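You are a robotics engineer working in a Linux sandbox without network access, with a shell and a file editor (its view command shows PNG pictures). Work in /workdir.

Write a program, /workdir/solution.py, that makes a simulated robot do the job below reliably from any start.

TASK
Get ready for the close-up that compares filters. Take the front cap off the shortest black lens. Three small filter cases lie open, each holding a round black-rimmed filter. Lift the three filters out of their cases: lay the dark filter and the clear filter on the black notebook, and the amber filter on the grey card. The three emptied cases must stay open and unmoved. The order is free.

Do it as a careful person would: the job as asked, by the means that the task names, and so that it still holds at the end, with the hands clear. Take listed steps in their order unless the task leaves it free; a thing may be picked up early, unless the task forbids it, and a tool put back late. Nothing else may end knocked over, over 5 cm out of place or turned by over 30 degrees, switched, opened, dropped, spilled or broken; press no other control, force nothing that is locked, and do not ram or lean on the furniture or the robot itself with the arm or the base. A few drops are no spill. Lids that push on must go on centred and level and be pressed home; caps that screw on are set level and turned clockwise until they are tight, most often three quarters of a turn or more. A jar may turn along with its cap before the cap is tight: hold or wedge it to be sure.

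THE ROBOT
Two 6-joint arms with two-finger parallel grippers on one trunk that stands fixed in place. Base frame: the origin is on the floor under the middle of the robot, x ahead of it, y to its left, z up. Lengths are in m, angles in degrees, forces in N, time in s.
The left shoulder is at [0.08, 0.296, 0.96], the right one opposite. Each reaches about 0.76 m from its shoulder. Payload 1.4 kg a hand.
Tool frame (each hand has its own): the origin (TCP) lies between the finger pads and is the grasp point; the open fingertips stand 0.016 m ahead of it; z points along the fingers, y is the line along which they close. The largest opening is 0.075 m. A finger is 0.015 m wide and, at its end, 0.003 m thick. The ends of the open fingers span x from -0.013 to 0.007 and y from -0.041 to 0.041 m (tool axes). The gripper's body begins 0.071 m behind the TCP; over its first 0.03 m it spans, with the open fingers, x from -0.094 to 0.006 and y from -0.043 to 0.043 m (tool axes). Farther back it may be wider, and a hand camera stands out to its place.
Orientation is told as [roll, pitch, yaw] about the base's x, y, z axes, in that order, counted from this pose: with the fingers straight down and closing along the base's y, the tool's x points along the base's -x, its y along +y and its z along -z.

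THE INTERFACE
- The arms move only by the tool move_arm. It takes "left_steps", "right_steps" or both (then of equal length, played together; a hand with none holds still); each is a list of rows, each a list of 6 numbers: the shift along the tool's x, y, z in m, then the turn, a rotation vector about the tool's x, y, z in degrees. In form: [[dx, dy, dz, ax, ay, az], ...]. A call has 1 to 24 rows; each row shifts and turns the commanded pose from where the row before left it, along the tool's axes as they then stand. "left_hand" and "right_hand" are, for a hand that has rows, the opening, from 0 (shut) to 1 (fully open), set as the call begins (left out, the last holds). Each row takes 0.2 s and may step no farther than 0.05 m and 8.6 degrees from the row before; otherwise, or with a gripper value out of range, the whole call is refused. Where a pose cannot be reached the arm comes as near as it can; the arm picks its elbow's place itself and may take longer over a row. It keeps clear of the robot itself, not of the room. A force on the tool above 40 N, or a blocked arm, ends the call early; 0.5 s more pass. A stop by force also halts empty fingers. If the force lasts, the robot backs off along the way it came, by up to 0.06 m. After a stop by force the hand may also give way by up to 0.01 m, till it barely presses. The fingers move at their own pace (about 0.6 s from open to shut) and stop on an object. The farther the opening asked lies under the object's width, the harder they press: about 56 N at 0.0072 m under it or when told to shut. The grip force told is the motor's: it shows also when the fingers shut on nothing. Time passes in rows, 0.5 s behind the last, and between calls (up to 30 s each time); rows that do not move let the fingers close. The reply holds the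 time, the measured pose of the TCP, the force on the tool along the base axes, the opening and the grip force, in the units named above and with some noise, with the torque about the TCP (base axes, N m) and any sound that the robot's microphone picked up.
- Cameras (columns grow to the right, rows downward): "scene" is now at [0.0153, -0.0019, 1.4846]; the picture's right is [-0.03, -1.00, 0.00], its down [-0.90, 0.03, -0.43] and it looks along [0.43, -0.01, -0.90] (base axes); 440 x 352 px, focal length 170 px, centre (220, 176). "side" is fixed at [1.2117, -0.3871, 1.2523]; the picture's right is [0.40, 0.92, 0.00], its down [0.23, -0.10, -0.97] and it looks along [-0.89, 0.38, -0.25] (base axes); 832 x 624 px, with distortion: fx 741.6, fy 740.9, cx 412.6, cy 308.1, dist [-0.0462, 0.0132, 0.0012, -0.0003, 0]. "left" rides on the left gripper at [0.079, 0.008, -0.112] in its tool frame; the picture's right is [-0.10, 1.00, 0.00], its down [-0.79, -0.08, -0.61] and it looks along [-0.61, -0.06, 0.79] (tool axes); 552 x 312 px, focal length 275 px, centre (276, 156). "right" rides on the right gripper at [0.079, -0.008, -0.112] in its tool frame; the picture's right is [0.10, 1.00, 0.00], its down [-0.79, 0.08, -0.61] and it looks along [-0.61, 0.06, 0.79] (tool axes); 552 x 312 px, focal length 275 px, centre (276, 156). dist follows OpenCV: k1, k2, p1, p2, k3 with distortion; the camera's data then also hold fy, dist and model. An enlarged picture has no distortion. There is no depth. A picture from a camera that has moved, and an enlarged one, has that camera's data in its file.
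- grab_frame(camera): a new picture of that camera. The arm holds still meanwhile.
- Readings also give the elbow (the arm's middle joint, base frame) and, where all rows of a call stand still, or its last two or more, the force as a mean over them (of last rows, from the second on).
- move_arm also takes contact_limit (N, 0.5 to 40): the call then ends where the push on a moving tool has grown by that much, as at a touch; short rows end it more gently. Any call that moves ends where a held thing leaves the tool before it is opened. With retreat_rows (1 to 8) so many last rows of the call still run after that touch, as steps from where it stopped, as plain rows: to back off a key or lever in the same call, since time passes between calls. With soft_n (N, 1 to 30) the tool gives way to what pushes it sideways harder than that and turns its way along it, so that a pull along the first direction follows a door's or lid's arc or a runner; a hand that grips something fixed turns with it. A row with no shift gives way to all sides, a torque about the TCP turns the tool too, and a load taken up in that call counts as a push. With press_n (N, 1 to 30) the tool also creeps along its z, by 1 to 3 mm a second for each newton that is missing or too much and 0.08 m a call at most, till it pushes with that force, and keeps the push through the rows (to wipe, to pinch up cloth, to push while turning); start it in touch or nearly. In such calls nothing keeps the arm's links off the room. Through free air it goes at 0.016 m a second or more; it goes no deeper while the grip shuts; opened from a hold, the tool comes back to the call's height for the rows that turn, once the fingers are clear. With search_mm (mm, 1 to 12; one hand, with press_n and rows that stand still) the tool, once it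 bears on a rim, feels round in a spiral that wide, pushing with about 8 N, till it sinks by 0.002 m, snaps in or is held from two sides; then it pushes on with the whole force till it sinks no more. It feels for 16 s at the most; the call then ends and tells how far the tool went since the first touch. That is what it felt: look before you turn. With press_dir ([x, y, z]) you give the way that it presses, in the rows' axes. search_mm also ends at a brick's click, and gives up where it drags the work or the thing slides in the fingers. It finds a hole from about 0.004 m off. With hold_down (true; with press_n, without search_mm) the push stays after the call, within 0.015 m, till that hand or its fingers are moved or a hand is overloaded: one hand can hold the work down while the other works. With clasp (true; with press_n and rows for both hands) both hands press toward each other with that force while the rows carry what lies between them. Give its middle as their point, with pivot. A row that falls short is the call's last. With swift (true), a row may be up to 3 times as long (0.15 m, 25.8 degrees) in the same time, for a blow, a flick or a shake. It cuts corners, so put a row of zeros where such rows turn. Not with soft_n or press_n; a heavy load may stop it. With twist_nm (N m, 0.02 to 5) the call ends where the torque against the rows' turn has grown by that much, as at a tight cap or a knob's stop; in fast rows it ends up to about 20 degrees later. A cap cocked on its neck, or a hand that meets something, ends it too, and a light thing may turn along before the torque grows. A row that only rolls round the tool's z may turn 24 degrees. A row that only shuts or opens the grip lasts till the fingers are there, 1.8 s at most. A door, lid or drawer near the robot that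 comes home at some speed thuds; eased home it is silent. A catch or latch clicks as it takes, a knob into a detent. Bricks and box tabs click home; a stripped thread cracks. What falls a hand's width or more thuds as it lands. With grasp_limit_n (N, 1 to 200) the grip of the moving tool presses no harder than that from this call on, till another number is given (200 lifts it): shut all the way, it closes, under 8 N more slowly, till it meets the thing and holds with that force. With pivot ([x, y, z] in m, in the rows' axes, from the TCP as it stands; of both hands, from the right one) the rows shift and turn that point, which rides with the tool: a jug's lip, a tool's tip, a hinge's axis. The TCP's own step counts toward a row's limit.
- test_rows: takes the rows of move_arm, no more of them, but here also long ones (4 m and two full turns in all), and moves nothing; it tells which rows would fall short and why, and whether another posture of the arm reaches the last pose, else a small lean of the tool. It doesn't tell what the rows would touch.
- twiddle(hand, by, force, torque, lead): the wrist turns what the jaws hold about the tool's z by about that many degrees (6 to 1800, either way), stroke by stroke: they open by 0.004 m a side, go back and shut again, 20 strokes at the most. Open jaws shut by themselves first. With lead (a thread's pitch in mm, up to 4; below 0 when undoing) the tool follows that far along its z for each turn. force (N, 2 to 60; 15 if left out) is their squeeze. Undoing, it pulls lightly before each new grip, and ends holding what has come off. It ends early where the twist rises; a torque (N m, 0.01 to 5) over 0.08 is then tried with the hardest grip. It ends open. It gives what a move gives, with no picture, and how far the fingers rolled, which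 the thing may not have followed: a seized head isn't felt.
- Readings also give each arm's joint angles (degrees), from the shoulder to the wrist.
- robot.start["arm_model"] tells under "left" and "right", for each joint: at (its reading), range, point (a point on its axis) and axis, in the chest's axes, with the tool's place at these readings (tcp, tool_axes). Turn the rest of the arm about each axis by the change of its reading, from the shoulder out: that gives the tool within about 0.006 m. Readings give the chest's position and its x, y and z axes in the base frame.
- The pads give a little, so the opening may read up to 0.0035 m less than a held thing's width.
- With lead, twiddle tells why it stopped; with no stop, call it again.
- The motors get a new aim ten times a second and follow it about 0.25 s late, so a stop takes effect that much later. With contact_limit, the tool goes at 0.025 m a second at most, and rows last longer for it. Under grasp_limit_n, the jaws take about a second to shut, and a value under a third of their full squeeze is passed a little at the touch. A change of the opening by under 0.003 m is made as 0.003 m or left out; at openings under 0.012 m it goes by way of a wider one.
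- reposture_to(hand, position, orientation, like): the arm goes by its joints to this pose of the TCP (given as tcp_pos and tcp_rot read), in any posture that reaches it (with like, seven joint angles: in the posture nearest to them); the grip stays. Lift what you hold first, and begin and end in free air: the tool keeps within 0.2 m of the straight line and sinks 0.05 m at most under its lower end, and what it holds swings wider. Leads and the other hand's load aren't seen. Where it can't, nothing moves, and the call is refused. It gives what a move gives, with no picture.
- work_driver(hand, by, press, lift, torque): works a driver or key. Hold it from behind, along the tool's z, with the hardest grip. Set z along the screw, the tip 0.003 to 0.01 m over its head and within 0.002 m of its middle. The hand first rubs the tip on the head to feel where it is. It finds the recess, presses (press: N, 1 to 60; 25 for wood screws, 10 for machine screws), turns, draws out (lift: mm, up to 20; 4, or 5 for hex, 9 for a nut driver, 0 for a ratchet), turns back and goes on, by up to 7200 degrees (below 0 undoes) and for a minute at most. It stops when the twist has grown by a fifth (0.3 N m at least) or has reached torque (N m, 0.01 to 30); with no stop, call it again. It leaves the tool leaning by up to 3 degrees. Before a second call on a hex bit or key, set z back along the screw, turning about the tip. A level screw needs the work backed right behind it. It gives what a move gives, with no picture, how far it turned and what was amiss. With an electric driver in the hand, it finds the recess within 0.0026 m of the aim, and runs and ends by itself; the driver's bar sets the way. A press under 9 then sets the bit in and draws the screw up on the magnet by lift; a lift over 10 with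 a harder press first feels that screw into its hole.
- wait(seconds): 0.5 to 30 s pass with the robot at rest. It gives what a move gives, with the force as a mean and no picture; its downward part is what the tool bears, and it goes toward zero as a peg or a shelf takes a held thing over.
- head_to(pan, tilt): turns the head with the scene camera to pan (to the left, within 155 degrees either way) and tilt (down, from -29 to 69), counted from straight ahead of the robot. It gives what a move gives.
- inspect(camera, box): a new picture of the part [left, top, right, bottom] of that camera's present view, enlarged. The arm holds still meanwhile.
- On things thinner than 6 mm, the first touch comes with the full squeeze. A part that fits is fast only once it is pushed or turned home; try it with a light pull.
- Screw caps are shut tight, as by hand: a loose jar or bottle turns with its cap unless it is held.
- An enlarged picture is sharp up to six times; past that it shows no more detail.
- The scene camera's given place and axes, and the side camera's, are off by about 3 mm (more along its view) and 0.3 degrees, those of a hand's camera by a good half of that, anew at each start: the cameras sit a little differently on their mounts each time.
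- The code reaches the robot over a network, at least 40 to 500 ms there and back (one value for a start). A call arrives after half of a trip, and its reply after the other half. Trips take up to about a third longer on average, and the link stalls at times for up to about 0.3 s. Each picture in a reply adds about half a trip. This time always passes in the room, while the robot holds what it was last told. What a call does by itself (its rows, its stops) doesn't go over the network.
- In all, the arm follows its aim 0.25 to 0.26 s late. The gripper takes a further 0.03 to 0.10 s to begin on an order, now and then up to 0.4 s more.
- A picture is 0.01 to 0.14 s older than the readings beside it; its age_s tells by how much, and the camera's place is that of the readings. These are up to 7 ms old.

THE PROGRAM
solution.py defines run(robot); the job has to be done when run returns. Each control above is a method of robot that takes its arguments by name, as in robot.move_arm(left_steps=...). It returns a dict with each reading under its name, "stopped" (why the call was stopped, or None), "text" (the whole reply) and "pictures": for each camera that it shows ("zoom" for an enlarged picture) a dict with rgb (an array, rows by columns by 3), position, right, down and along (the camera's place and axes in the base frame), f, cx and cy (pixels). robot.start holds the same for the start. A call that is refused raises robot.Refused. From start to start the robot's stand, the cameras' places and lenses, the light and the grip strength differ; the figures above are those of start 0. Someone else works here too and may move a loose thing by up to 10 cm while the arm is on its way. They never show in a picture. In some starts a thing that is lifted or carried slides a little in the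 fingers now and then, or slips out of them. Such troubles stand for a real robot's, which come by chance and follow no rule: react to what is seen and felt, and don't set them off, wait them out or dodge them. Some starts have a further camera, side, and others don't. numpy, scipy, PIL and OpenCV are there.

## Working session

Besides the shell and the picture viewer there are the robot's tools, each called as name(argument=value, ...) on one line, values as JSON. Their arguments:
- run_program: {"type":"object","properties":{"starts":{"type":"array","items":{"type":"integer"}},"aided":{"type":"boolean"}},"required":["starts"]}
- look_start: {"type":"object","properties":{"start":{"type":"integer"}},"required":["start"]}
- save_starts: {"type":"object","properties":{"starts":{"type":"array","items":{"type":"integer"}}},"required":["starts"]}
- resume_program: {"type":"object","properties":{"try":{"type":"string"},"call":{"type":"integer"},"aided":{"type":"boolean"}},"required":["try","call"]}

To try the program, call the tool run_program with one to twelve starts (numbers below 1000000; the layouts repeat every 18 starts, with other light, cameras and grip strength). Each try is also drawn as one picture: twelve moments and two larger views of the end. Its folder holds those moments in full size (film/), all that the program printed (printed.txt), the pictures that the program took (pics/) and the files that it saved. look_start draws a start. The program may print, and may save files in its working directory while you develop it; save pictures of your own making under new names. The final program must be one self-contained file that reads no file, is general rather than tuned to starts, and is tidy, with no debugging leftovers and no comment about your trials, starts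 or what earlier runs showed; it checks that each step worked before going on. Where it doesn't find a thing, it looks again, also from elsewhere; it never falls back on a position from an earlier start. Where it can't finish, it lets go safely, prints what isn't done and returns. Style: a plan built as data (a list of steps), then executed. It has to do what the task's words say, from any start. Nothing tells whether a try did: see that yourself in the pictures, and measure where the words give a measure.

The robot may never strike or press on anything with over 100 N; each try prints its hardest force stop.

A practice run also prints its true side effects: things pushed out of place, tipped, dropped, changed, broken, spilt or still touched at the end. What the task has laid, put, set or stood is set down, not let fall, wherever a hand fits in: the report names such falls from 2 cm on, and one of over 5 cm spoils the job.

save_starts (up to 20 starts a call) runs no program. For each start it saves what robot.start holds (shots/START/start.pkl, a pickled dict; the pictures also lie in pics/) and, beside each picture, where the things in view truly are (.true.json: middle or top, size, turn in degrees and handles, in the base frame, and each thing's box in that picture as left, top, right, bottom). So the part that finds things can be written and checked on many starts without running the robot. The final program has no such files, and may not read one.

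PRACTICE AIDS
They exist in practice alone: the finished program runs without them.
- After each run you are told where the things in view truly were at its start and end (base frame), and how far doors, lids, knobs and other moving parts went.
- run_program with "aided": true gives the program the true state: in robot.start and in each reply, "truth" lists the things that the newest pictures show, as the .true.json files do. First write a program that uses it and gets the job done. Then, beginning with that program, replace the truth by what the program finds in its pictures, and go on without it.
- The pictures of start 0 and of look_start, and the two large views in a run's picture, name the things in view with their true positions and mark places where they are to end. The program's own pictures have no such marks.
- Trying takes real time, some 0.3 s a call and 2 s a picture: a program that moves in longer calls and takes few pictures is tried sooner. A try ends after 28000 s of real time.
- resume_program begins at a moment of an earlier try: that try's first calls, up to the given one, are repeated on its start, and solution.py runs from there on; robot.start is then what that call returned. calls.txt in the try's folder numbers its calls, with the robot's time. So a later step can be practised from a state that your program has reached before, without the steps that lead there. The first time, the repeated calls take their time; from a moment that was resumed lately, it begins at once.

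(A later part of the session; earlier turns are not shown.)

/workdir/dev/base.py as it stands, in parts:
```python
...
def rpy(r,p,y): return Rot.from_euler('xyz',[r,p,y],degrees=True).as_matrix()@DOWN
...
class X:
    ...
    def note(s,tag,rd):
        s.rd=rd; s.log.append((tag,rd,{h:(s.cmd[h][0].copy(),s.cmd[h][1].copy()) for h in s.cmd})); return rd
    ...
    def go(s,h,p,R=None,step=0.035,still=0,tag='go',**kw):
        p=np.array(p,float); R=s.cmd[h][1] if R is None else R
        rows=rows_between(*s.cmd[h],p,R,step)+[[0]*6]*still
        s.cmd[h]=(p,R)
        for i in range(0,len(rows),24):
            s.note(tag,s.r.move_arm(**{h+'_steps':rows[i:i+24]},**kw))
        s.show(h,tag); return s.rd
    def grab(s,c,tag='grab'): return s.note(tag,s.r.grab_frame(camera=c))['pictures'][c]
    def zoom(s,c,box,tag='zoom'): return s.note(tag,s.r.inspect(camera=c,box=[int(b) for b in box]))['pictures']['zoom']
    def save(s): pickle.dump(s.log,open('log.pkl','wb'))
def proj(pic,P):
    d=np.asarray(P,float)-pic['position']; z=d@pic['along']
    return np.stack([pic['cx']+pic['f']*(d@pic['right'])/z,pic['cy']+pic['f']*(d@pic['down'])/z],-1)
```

View /tmp/a.png

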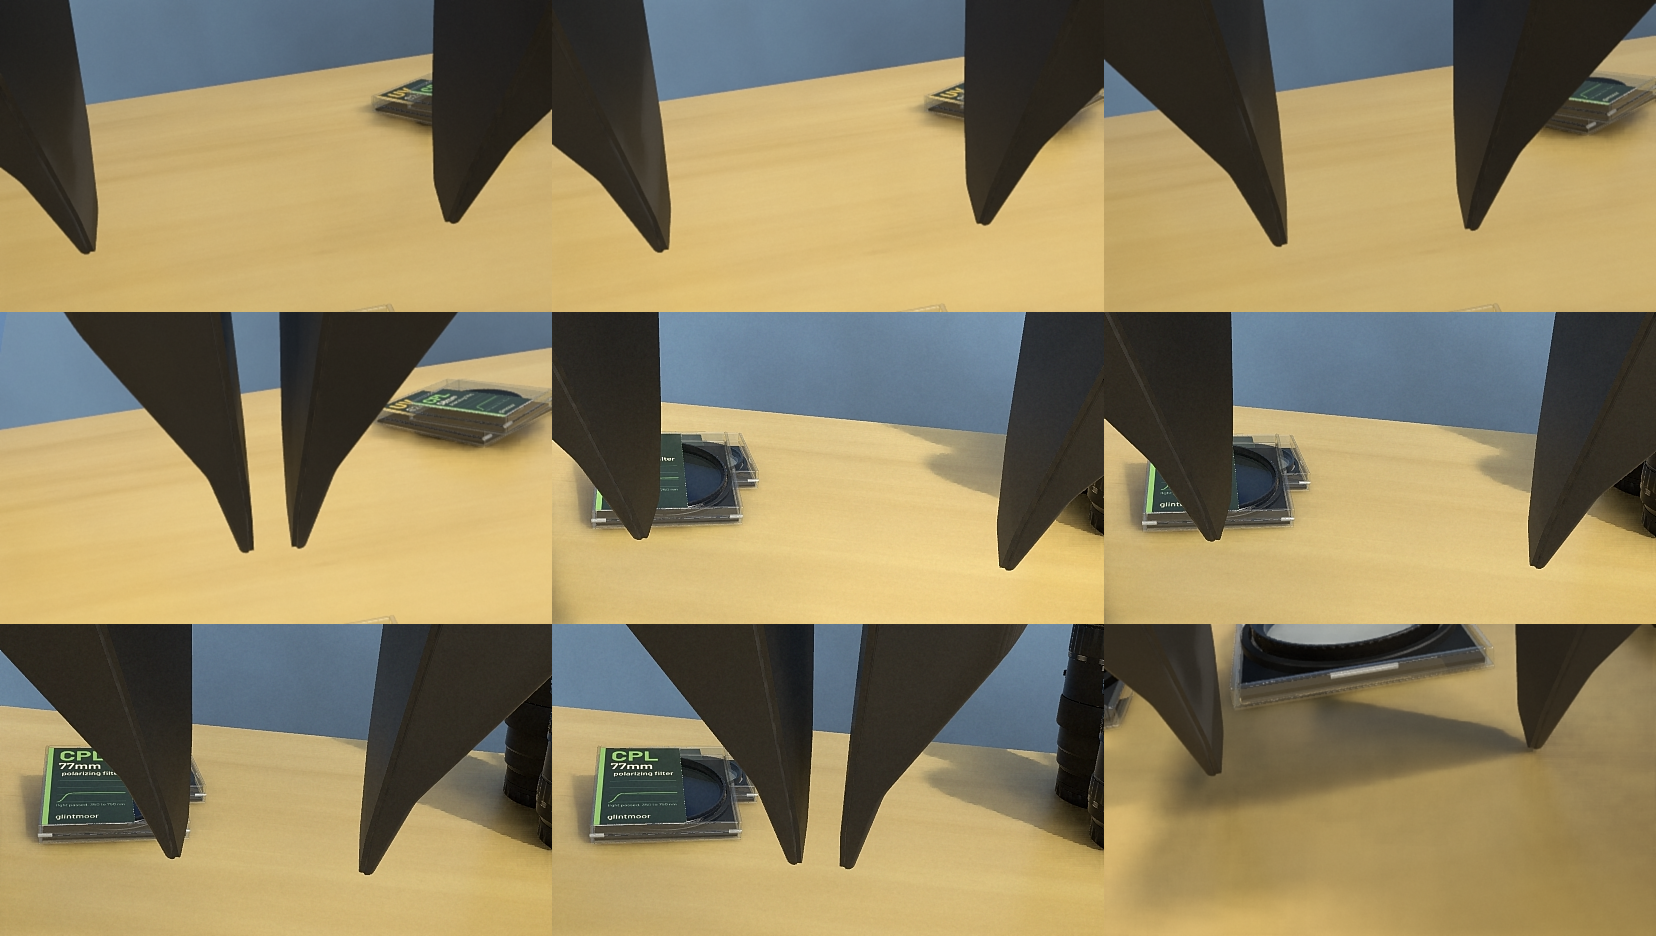

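View /tmp/b.png

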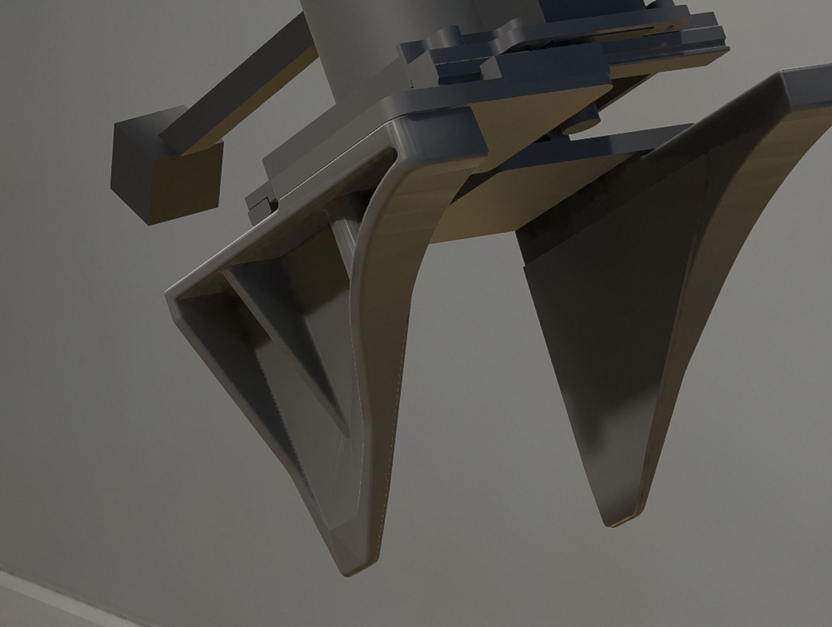

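```bash
cd /workdir; cat > dev/vis.py <<'E'
import cv2
import numpy as np
from scipy.spatial.transform import Rotation

MM = 1e-3
UP = np.array([0.0, 0.0, 1.0])

def turn(vector):
    return Rotation.from_rotvec(vector).as_matrix()

def about_z(angle):
    return turn(UP * angle)

def cylinder(radius, low, high, sides=48):
    a = np.linspace(0, 2 * np.pi, sides, endpoint=False)
    return MM * np.vstack([np.c_[radius * np.cos(a), radius * np.sin(a), np.full(sides, z)] for z in (low, high)])

def box(length, width, low, high):
    return MM * np.array([[x * length / 2, y * width / 2, z] for x in (-1, 1) for y in (-1, 1) for z in (low, high)])

class View:
    def __init__(self, picture, shift=0.0):
        self.rgb = np.asarray(picture["rgb"], np.float32)
        self.eye = np.asarray(picture["position"], float) + shift
        self.axes = np.array([picture["right"], picture["down"], picture["along"]], float)
        self.f = float(picture["f"])
        self.centre = np.array([picture["cx"], picture["cy"]], float) - 0.5
        self.size = np.array(self.rgb.shape[1::-1])

    def project(self, points):
        local = (points - self.eye) @ self.axes.T
        return self.centre + self.f * local[..., :2] / np.maximum(local[..., 2:], 1e-3)

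    def scale(self, point):
        return self.f / max((point - self.eye) @ self.axes[2], 1e-3)

def sample(image, pixels):
    p = np.asarray(pixels, np.float32)
    flat = p.reshape(len(p), -1, 2)
    out = cv2.remap(image, flat[..., 0], flat[..., 1], cv2.INTER_LINEAR, borderMode=cv2.BORDER_REPLICATE)
    return out.reshape(p.shape[:-1] + image.shape[2:])

def hull_of(pixels):
    order = cv2.convexHull(pixels.astype(np.float32), clockwise=False, returnPoints=False)[:, 0]
    side = np.roll(pixels[order], -1, 0) - pixels[order]
    length = np.linalg.norm(side, axis=1) + 1e-9
    return order, length, np.c_[side[:, 1], -side[:, 0]] / length[:, None]

def depth_in(pixels, corners):
    order, _, normals = hull_of(corners)
    return ((corners[order] * normals).sum(1) - pixels @ normals.T).min(1)

def outline(view, solids, rot, pos, hidden=(), spacing=1.5 * MM):
    flat = [view.project(s @ rot.T + pos) for s in solids]
    scale = view.scale(pos)
    points, normals = [], []
    for i, solid in enumerate(solids):
        order, length, normal = hull_of(flat[i])
        ends = np.cumsum(length)
        along = np.arange(0.5 * spacing * scale, ends[-1], spacing * scale)
        k = np.searchsorted(ends, along)
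        share = ((ends[k] - along) / length[k])[:, None]
        p = share * solid[order[k]] + (1 - share) * solid[np.roll(order, -1)[k]]
        pixels = view.project(p @ rot.T + pos)
        keep = ((pixels > 3) & (pixels < view.size - 4)).all(1)
        for j, other in enumerate(flat):
            if j != i:
                keep &= depth_in(pixels, other) < 0
        for other in hidden:
            keep &= depth_in(pixels, other) < -2 * MM * scale
        points.append(p[keep])
        normals.append(normal[k][keep])
    return np.vstack(points), np.vstack(normals)

def find_edges(image, pixels, normals, reach):
    steps = np.arange(-np.ceil(reach) - 1, np.ceil(reach) + 1.1, 0.5)
    profile = sample(image, pixels[:, None] + steps[:, None] * normals[:, None])
    slope = profile[:, 2:] - profile[:, :-2]
    steps = steps[1:-1]
    best = np.argmax((slope * np.exp(-0.5 * (steps / reach) ** 2))[:, 1:-1], 1) + 1
    a, b, c = (slope[np.arange(len(best)), best + k] for k in (-1, 0, 1))
    fine = np.clip(0.5 * (a - c) / np.minimum(a - 2 * b + c, -1e-6), -1, 1)
    return steps[best] + 0.5 * fine, np.where((b >= a) & (b >= c), b, 0.0)

def slide(view, image, solids, rot, pos, hidden, reach):
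    points, normals = outline(view, solids, rot, pos, spacing=3 * MM)
    scale = view.scale(pos)
    if len(points) < 10:
        return pos
    smooth = cv2.GaussianBlur(image, (0, 0), max(1.0, 1.0 * MM * scale))
    gradient = np.dstack([cv2.Sobel(smooth, cv2.CV_32F, *d) for d in ((1, 0), (0, 1))])
    gradient /= np.linalg.norm(gradient, axis=2, keepdims=True) + 0.4 * np.percentile(np.abs(gradient), 98)
    for other in hidden:
        cv2.fillConvexPoly(gradient, cv2.convexHull(other.astype(np.int32)), (0, 0))
    steps = np.arange(-reach, reach + 1e-6, MM)
    shifts = np.stack(np.meshgrid(steps, steps), -1).reshape(-1, 2)
    seen = sample(gradient, view.project(points @ rot.T + pos) + shifts[:, None] * scale)
    return pos + shifts[np.argmax((seen * normals).sum((1, 2)))] @ view.axes[:2]

def fit_outline(view, image, solids, rot, pos, spread, hidden=(), reaches=(5, 4, 3, 2, 1.5, 1, 1), use=None):
    """spread: prior sigmas (x,y,z, rx,ry,rz)"""
    scale = view.scale(pos)
    image = cv2.GaussianBlur(image, (0, 0), max(0.7, 0.25 * MM * scale))
    moved = np.zeros(6)
    support = 0.0
    for reach in reaches:
        r, p = turn(moved[3:]) @ rot, pos + moved[:3]
        points, normals = outline(view, solids, r, p, hidden)
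        if use is not None:
            keep = use(points); points, normals = points[keep], normals[keep]
        if len(points) < 20:
            return r, p, 0.0
        arms = points @ r.T
        pixels = view.project(arms + p)
        offset, strength = find_edges(image, pixels, normals, max(reach * MM * scale, 1.5))
        weight = np.clip(strength / (0.6 * np.percentile(strength, 75) + 1e-6), 0, 1) ** 2
        along = np.stack([((view.project(arms + p + 1e-5 * e) - pixels) * normals).sum(1) for e in np.eye(3)], 1) / 1e-5
        jacobian = np.c_[along, np.cross(arms, along)]
        noise = max(reach * MM * scale / 3, 0.5)
        step = np.zeros(6)
        for _ in range(5):
            miss = (offset - jacobian @ step) / noise
            w = weight / (1 + miss ** 2) / (2 * noise) ** 2
            step = np.linalg.solve(jacobian.T @ (jacobian * w[:, None]) + np.diag(spread ** -2.0),
                                   jacobian.T @ (w * offset) - moved / spread ** 2)
        moved += step
        support = np.mean((np.abs(miss) < 2) & (weight > 0.2))
    fit_outline.last=(points,normals,offset/scale,weight,pixels+offset[:,None]*normals)
    return turn(moved[3:]) @ rot, pos + moved[:3], support
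E
cat > /tmp/t1.py <<'E'
import sys,time;sys.path.insert(0,'dev')
from base import pickle,pose,rpy
from vis import *
CASE=[box(74.4,67.6,1.5,3),cylinder(34.1,3,6),cylinder(30.2,5,10)]
LENS=[cylinder(33.5,0,12),cylinder(35,14,63),cylinder(37,43,55),cylinder(30.2,63,68.3)]
L=pickle.load(open('runs/004_start0/log.pkl','rb'))
Z=[r['pictures']['zoom'] for t,r,c in L if t=='zoom']
C=[[.51,.26,.9]]*3+[[.51,.36,.9]]*3+[[.51,-.22,.9]]*3+[[.48,-.12,.9]]*3
ims=[]
for i,(pic,c) in enumerate(zip(Z,C)):
    v=View(pic); c=np.array(c); img=v.rgb[...,0]-0.6*v.rgb[...,2]; S=CASE if i<9 else LENS
    t=time.time(); p=slide(v,img,S,np.eye(3),c,(),0.025)
    r,p,sup=fit_outline(v,img,S,np.eye(3),p,np.r_[.01,.01,.01,.06,.06,.1])
    # camera error
    print(i,np.round((p-c)*1000,1),np.round(np.degrees(Rotation.from_matrix(r).as_rotvec()),2),round(sup,2),'eye err',np.round((r.T@(v.eye-p)+c-v.eye)*1000,1),round(time.time()-t,2))
    im=np.ascontiguousarray(pic['rgb'][...,::-1])
    pts,n,off,w,e=fit_outline.last
    for q in v.project(pts@r.T+p): cv2.circle(im,tuple(np.round(q).astype(int)),1,(0,0,255),-1)
    for q,ww in zip(e,w):
        if ww>.2: im[int(np.clip(round(q[1]),0,311)),int(np.clip(round(q[0]),0,551))]=(0,255,0)
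    ims.append(im[::-1,::-1])
cv2.imwrite('/tmp/a.png',np.vstack([np.hstack(ims[i*3:i*3+3]) for i in range(4)]))
E
python3 /tmp/t1.py
```

```text
0 [9.7 1.9 1.4] [-3.04 -1.05  4.16] 0.86 eye err [-6.   1.1  2. ] 0.05
1 [10.   1.   4.3] [-3.63 -1.05  3.43] 0.83 eye err [-7.3  0.5 -1. ] 0.05
2 [8.9 1.  2.9] [-3.53 -1.11  3.4 ] 0.78 eye err [-6.5  0.8  0.2] 0.04
3 [9.3 5.9 2.6] [-1.89 -3.19  4.27] 0.85 eye err [1.  0.7 6.8] 0.04
4 [6.3 5.4 8.2] [-3.4  -0.1   2.65] 0.76 eye err [-6.  -5.4 -7.8] 0.04
5 [8.7 2.7 4.1] [-2.94 -1.31  2.86] 0.8 eye err [-6.  -1.1 -0.5] 0.04
6 [ 2.8  2.6 -2.2] [ 1.57 -0.51 -0.46] 0.93 eye err [-1.1  1.   3.9] 0.04
7 [ 3.3  1.8 -0.9] [ 1.4  -0.7  -0.25] 0.94 eye err [-1.7  0.7  3. ] 0.04
8 [ 3.1  0.5 -0.7] [ 1.35 -0.67 -0.38] 0.86 eye err [-1.8  1.2  2.4] 0.04
9 [ 1.5  4.5 -0.8] [ 1.13 -1.81 -0.  ] 0.49 eye err [5.9 0.1 6.2] 0.05
10 [ 1.9  5.  -0. ] [ 2.07 -1.72  0.98] 0.66 eye err [3.5 4.2 4.8] 0.04
11 [ 2.4  2.4 -0.2] [ 1.64 -1.65  0.88] 0.73 eye err [2.3 4.4 4.2] 0.05
```

View /tmp/a.png

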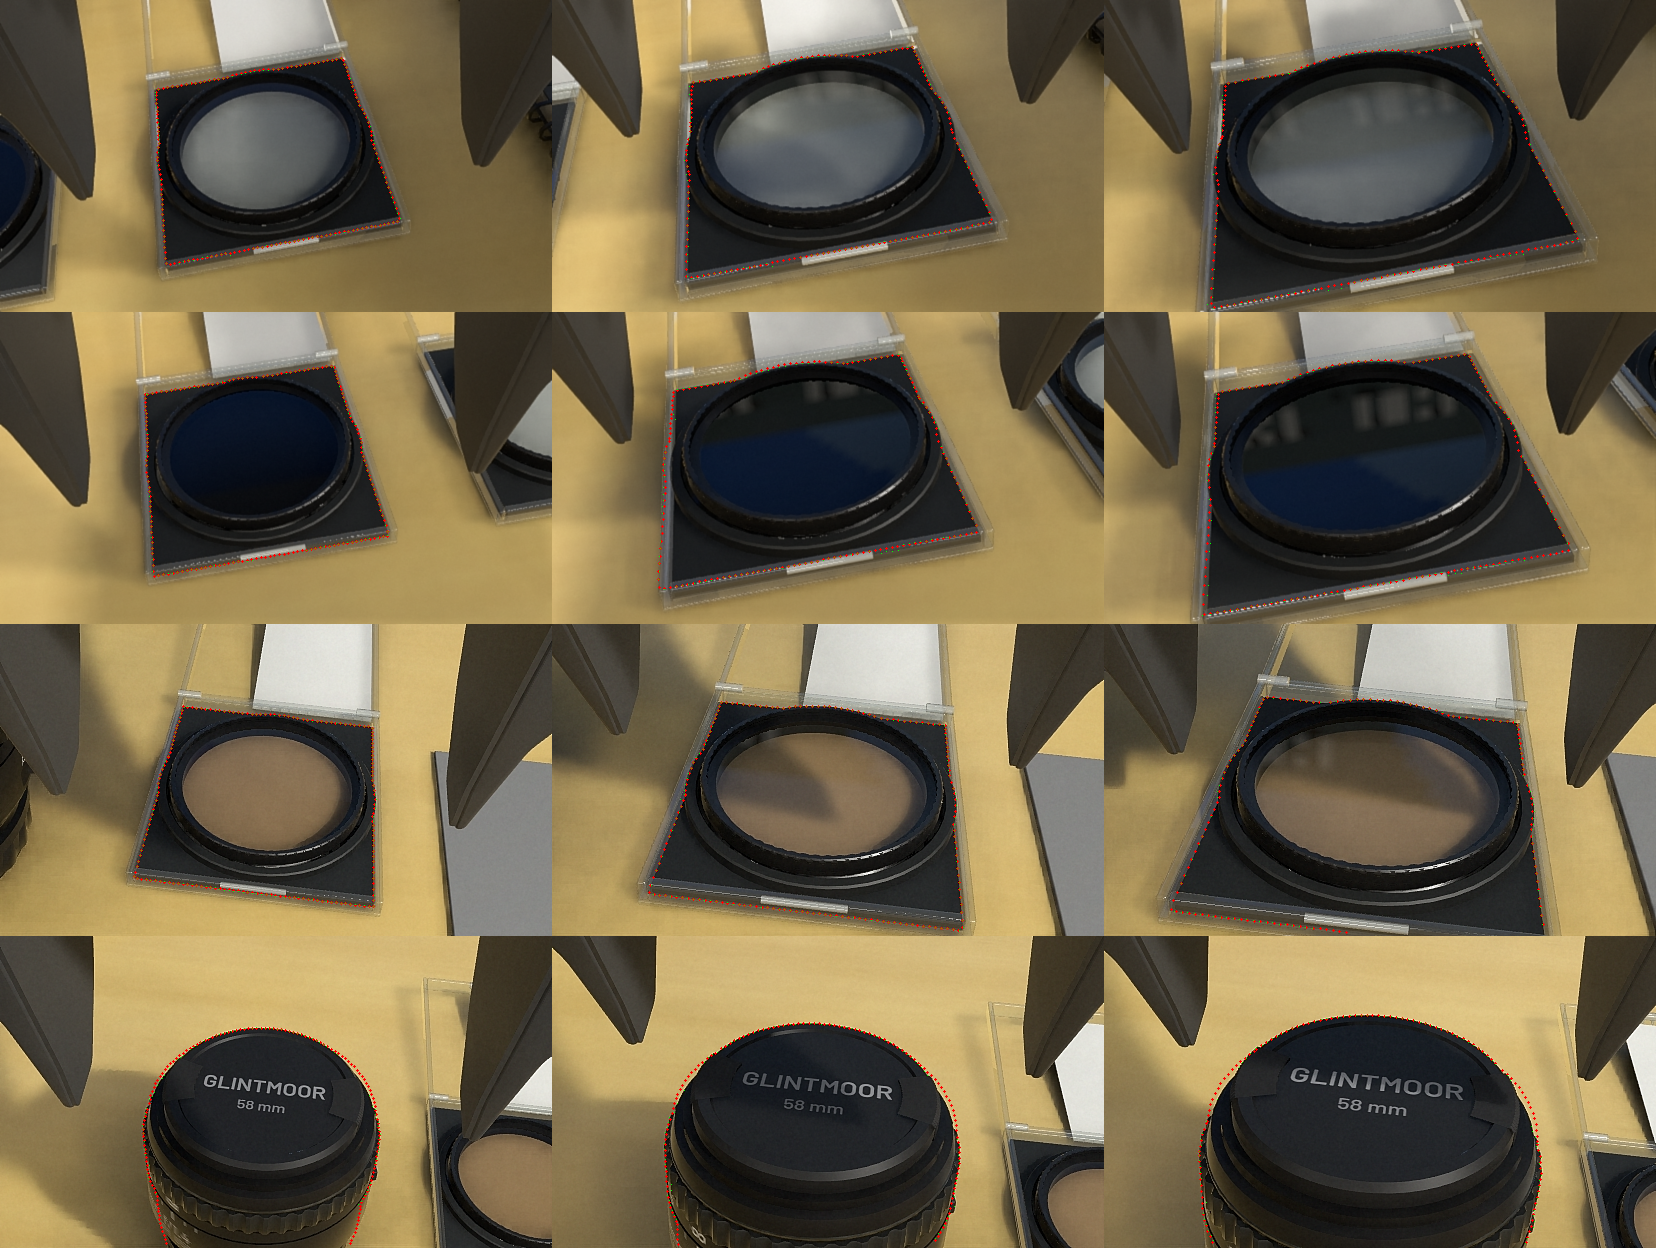

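```bash
cd /workdir; cat dev/base.py > solution.py; cat >> solution.py <<'E'
def run(robot):
    x=X(robot)
    T={t['name']:np.array(t['centre']) for t in (robot.start['truth'] if isinstance(robot.start['truth'],list) else robot.start['truth']['things'])}
    nb=T['notebook']*[1,1,0]
    def zoom_on(cam,pic,P,tag,m=6):
        uv=proj(pic,np.array(P)); H,W=pic['rgb'].shape[:2]
        lo=np.maximum(uv.min(0)-m,0); hi=np.minimum(uv.max(0)+m,[W,H])
        return x.zoom(cam,[*lo,*hi],tag)
    try:
        for h,s in(('left',1),('right',-1)):
            p,R=x.cmd[h]
            x.go(h,p+[0,0,0.12],rpy(0,0,0))
            x.go(h,[0.26,s*0.52,1.03],rpy(0,-20,s*45))
        x.note('head',robot.head_to(pan=0,tilt=52))
        pic=x.grab('scene','scene')
        for y in(-0.38,0,0.38):
            zoom_on('scene',pic,[[a,y+b,0.9] for a in(0.36,0.74) for b in(-0.18,0.18)],'tile',0)
        if 'side' in robot.start['pictures']:
            zoom_on('side',robot.start['pictures']['side'],[nb+[-0.01,-0.22+b,z] for b in(-.04,.04) for z in(.9,.97)],'side')
        for h,name,P in(('left','clear',[0.02,0.16,0.9]),('left','dark',[0.02,0.26,0.9]),('right','amber',[0.02,-0.32,0.9]),('right','lens',[-0.01,-0.22,0.9])):
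            P=nb+P; top=0.069 if name=='lens' else 0.01
            x.go(h,[0.44,P[1],1.04],rpy(0,-28,0))
            for d in([-0.04,0,0.06],[-0.005,0,0.032]):
                x.go(h,P+d+[0,0,top],rpy(0,-28,0),still=2,**{h+'_hand':0.88})
                pic=x.grab(h,'full')
                zoom_on(h,pic,[P+[a,b,z] for a in((-.045,.125) if top<.02 else(-.04,.04)) for b in(-.05,.05) for z in(0,top)],name,12)
                x.log[-1][1]['P']=P
            x.go(h,[0.44,P[1],1.04],rpy(0,-28,0))
    finally: x.save()
E
```

```text
(no output)
```

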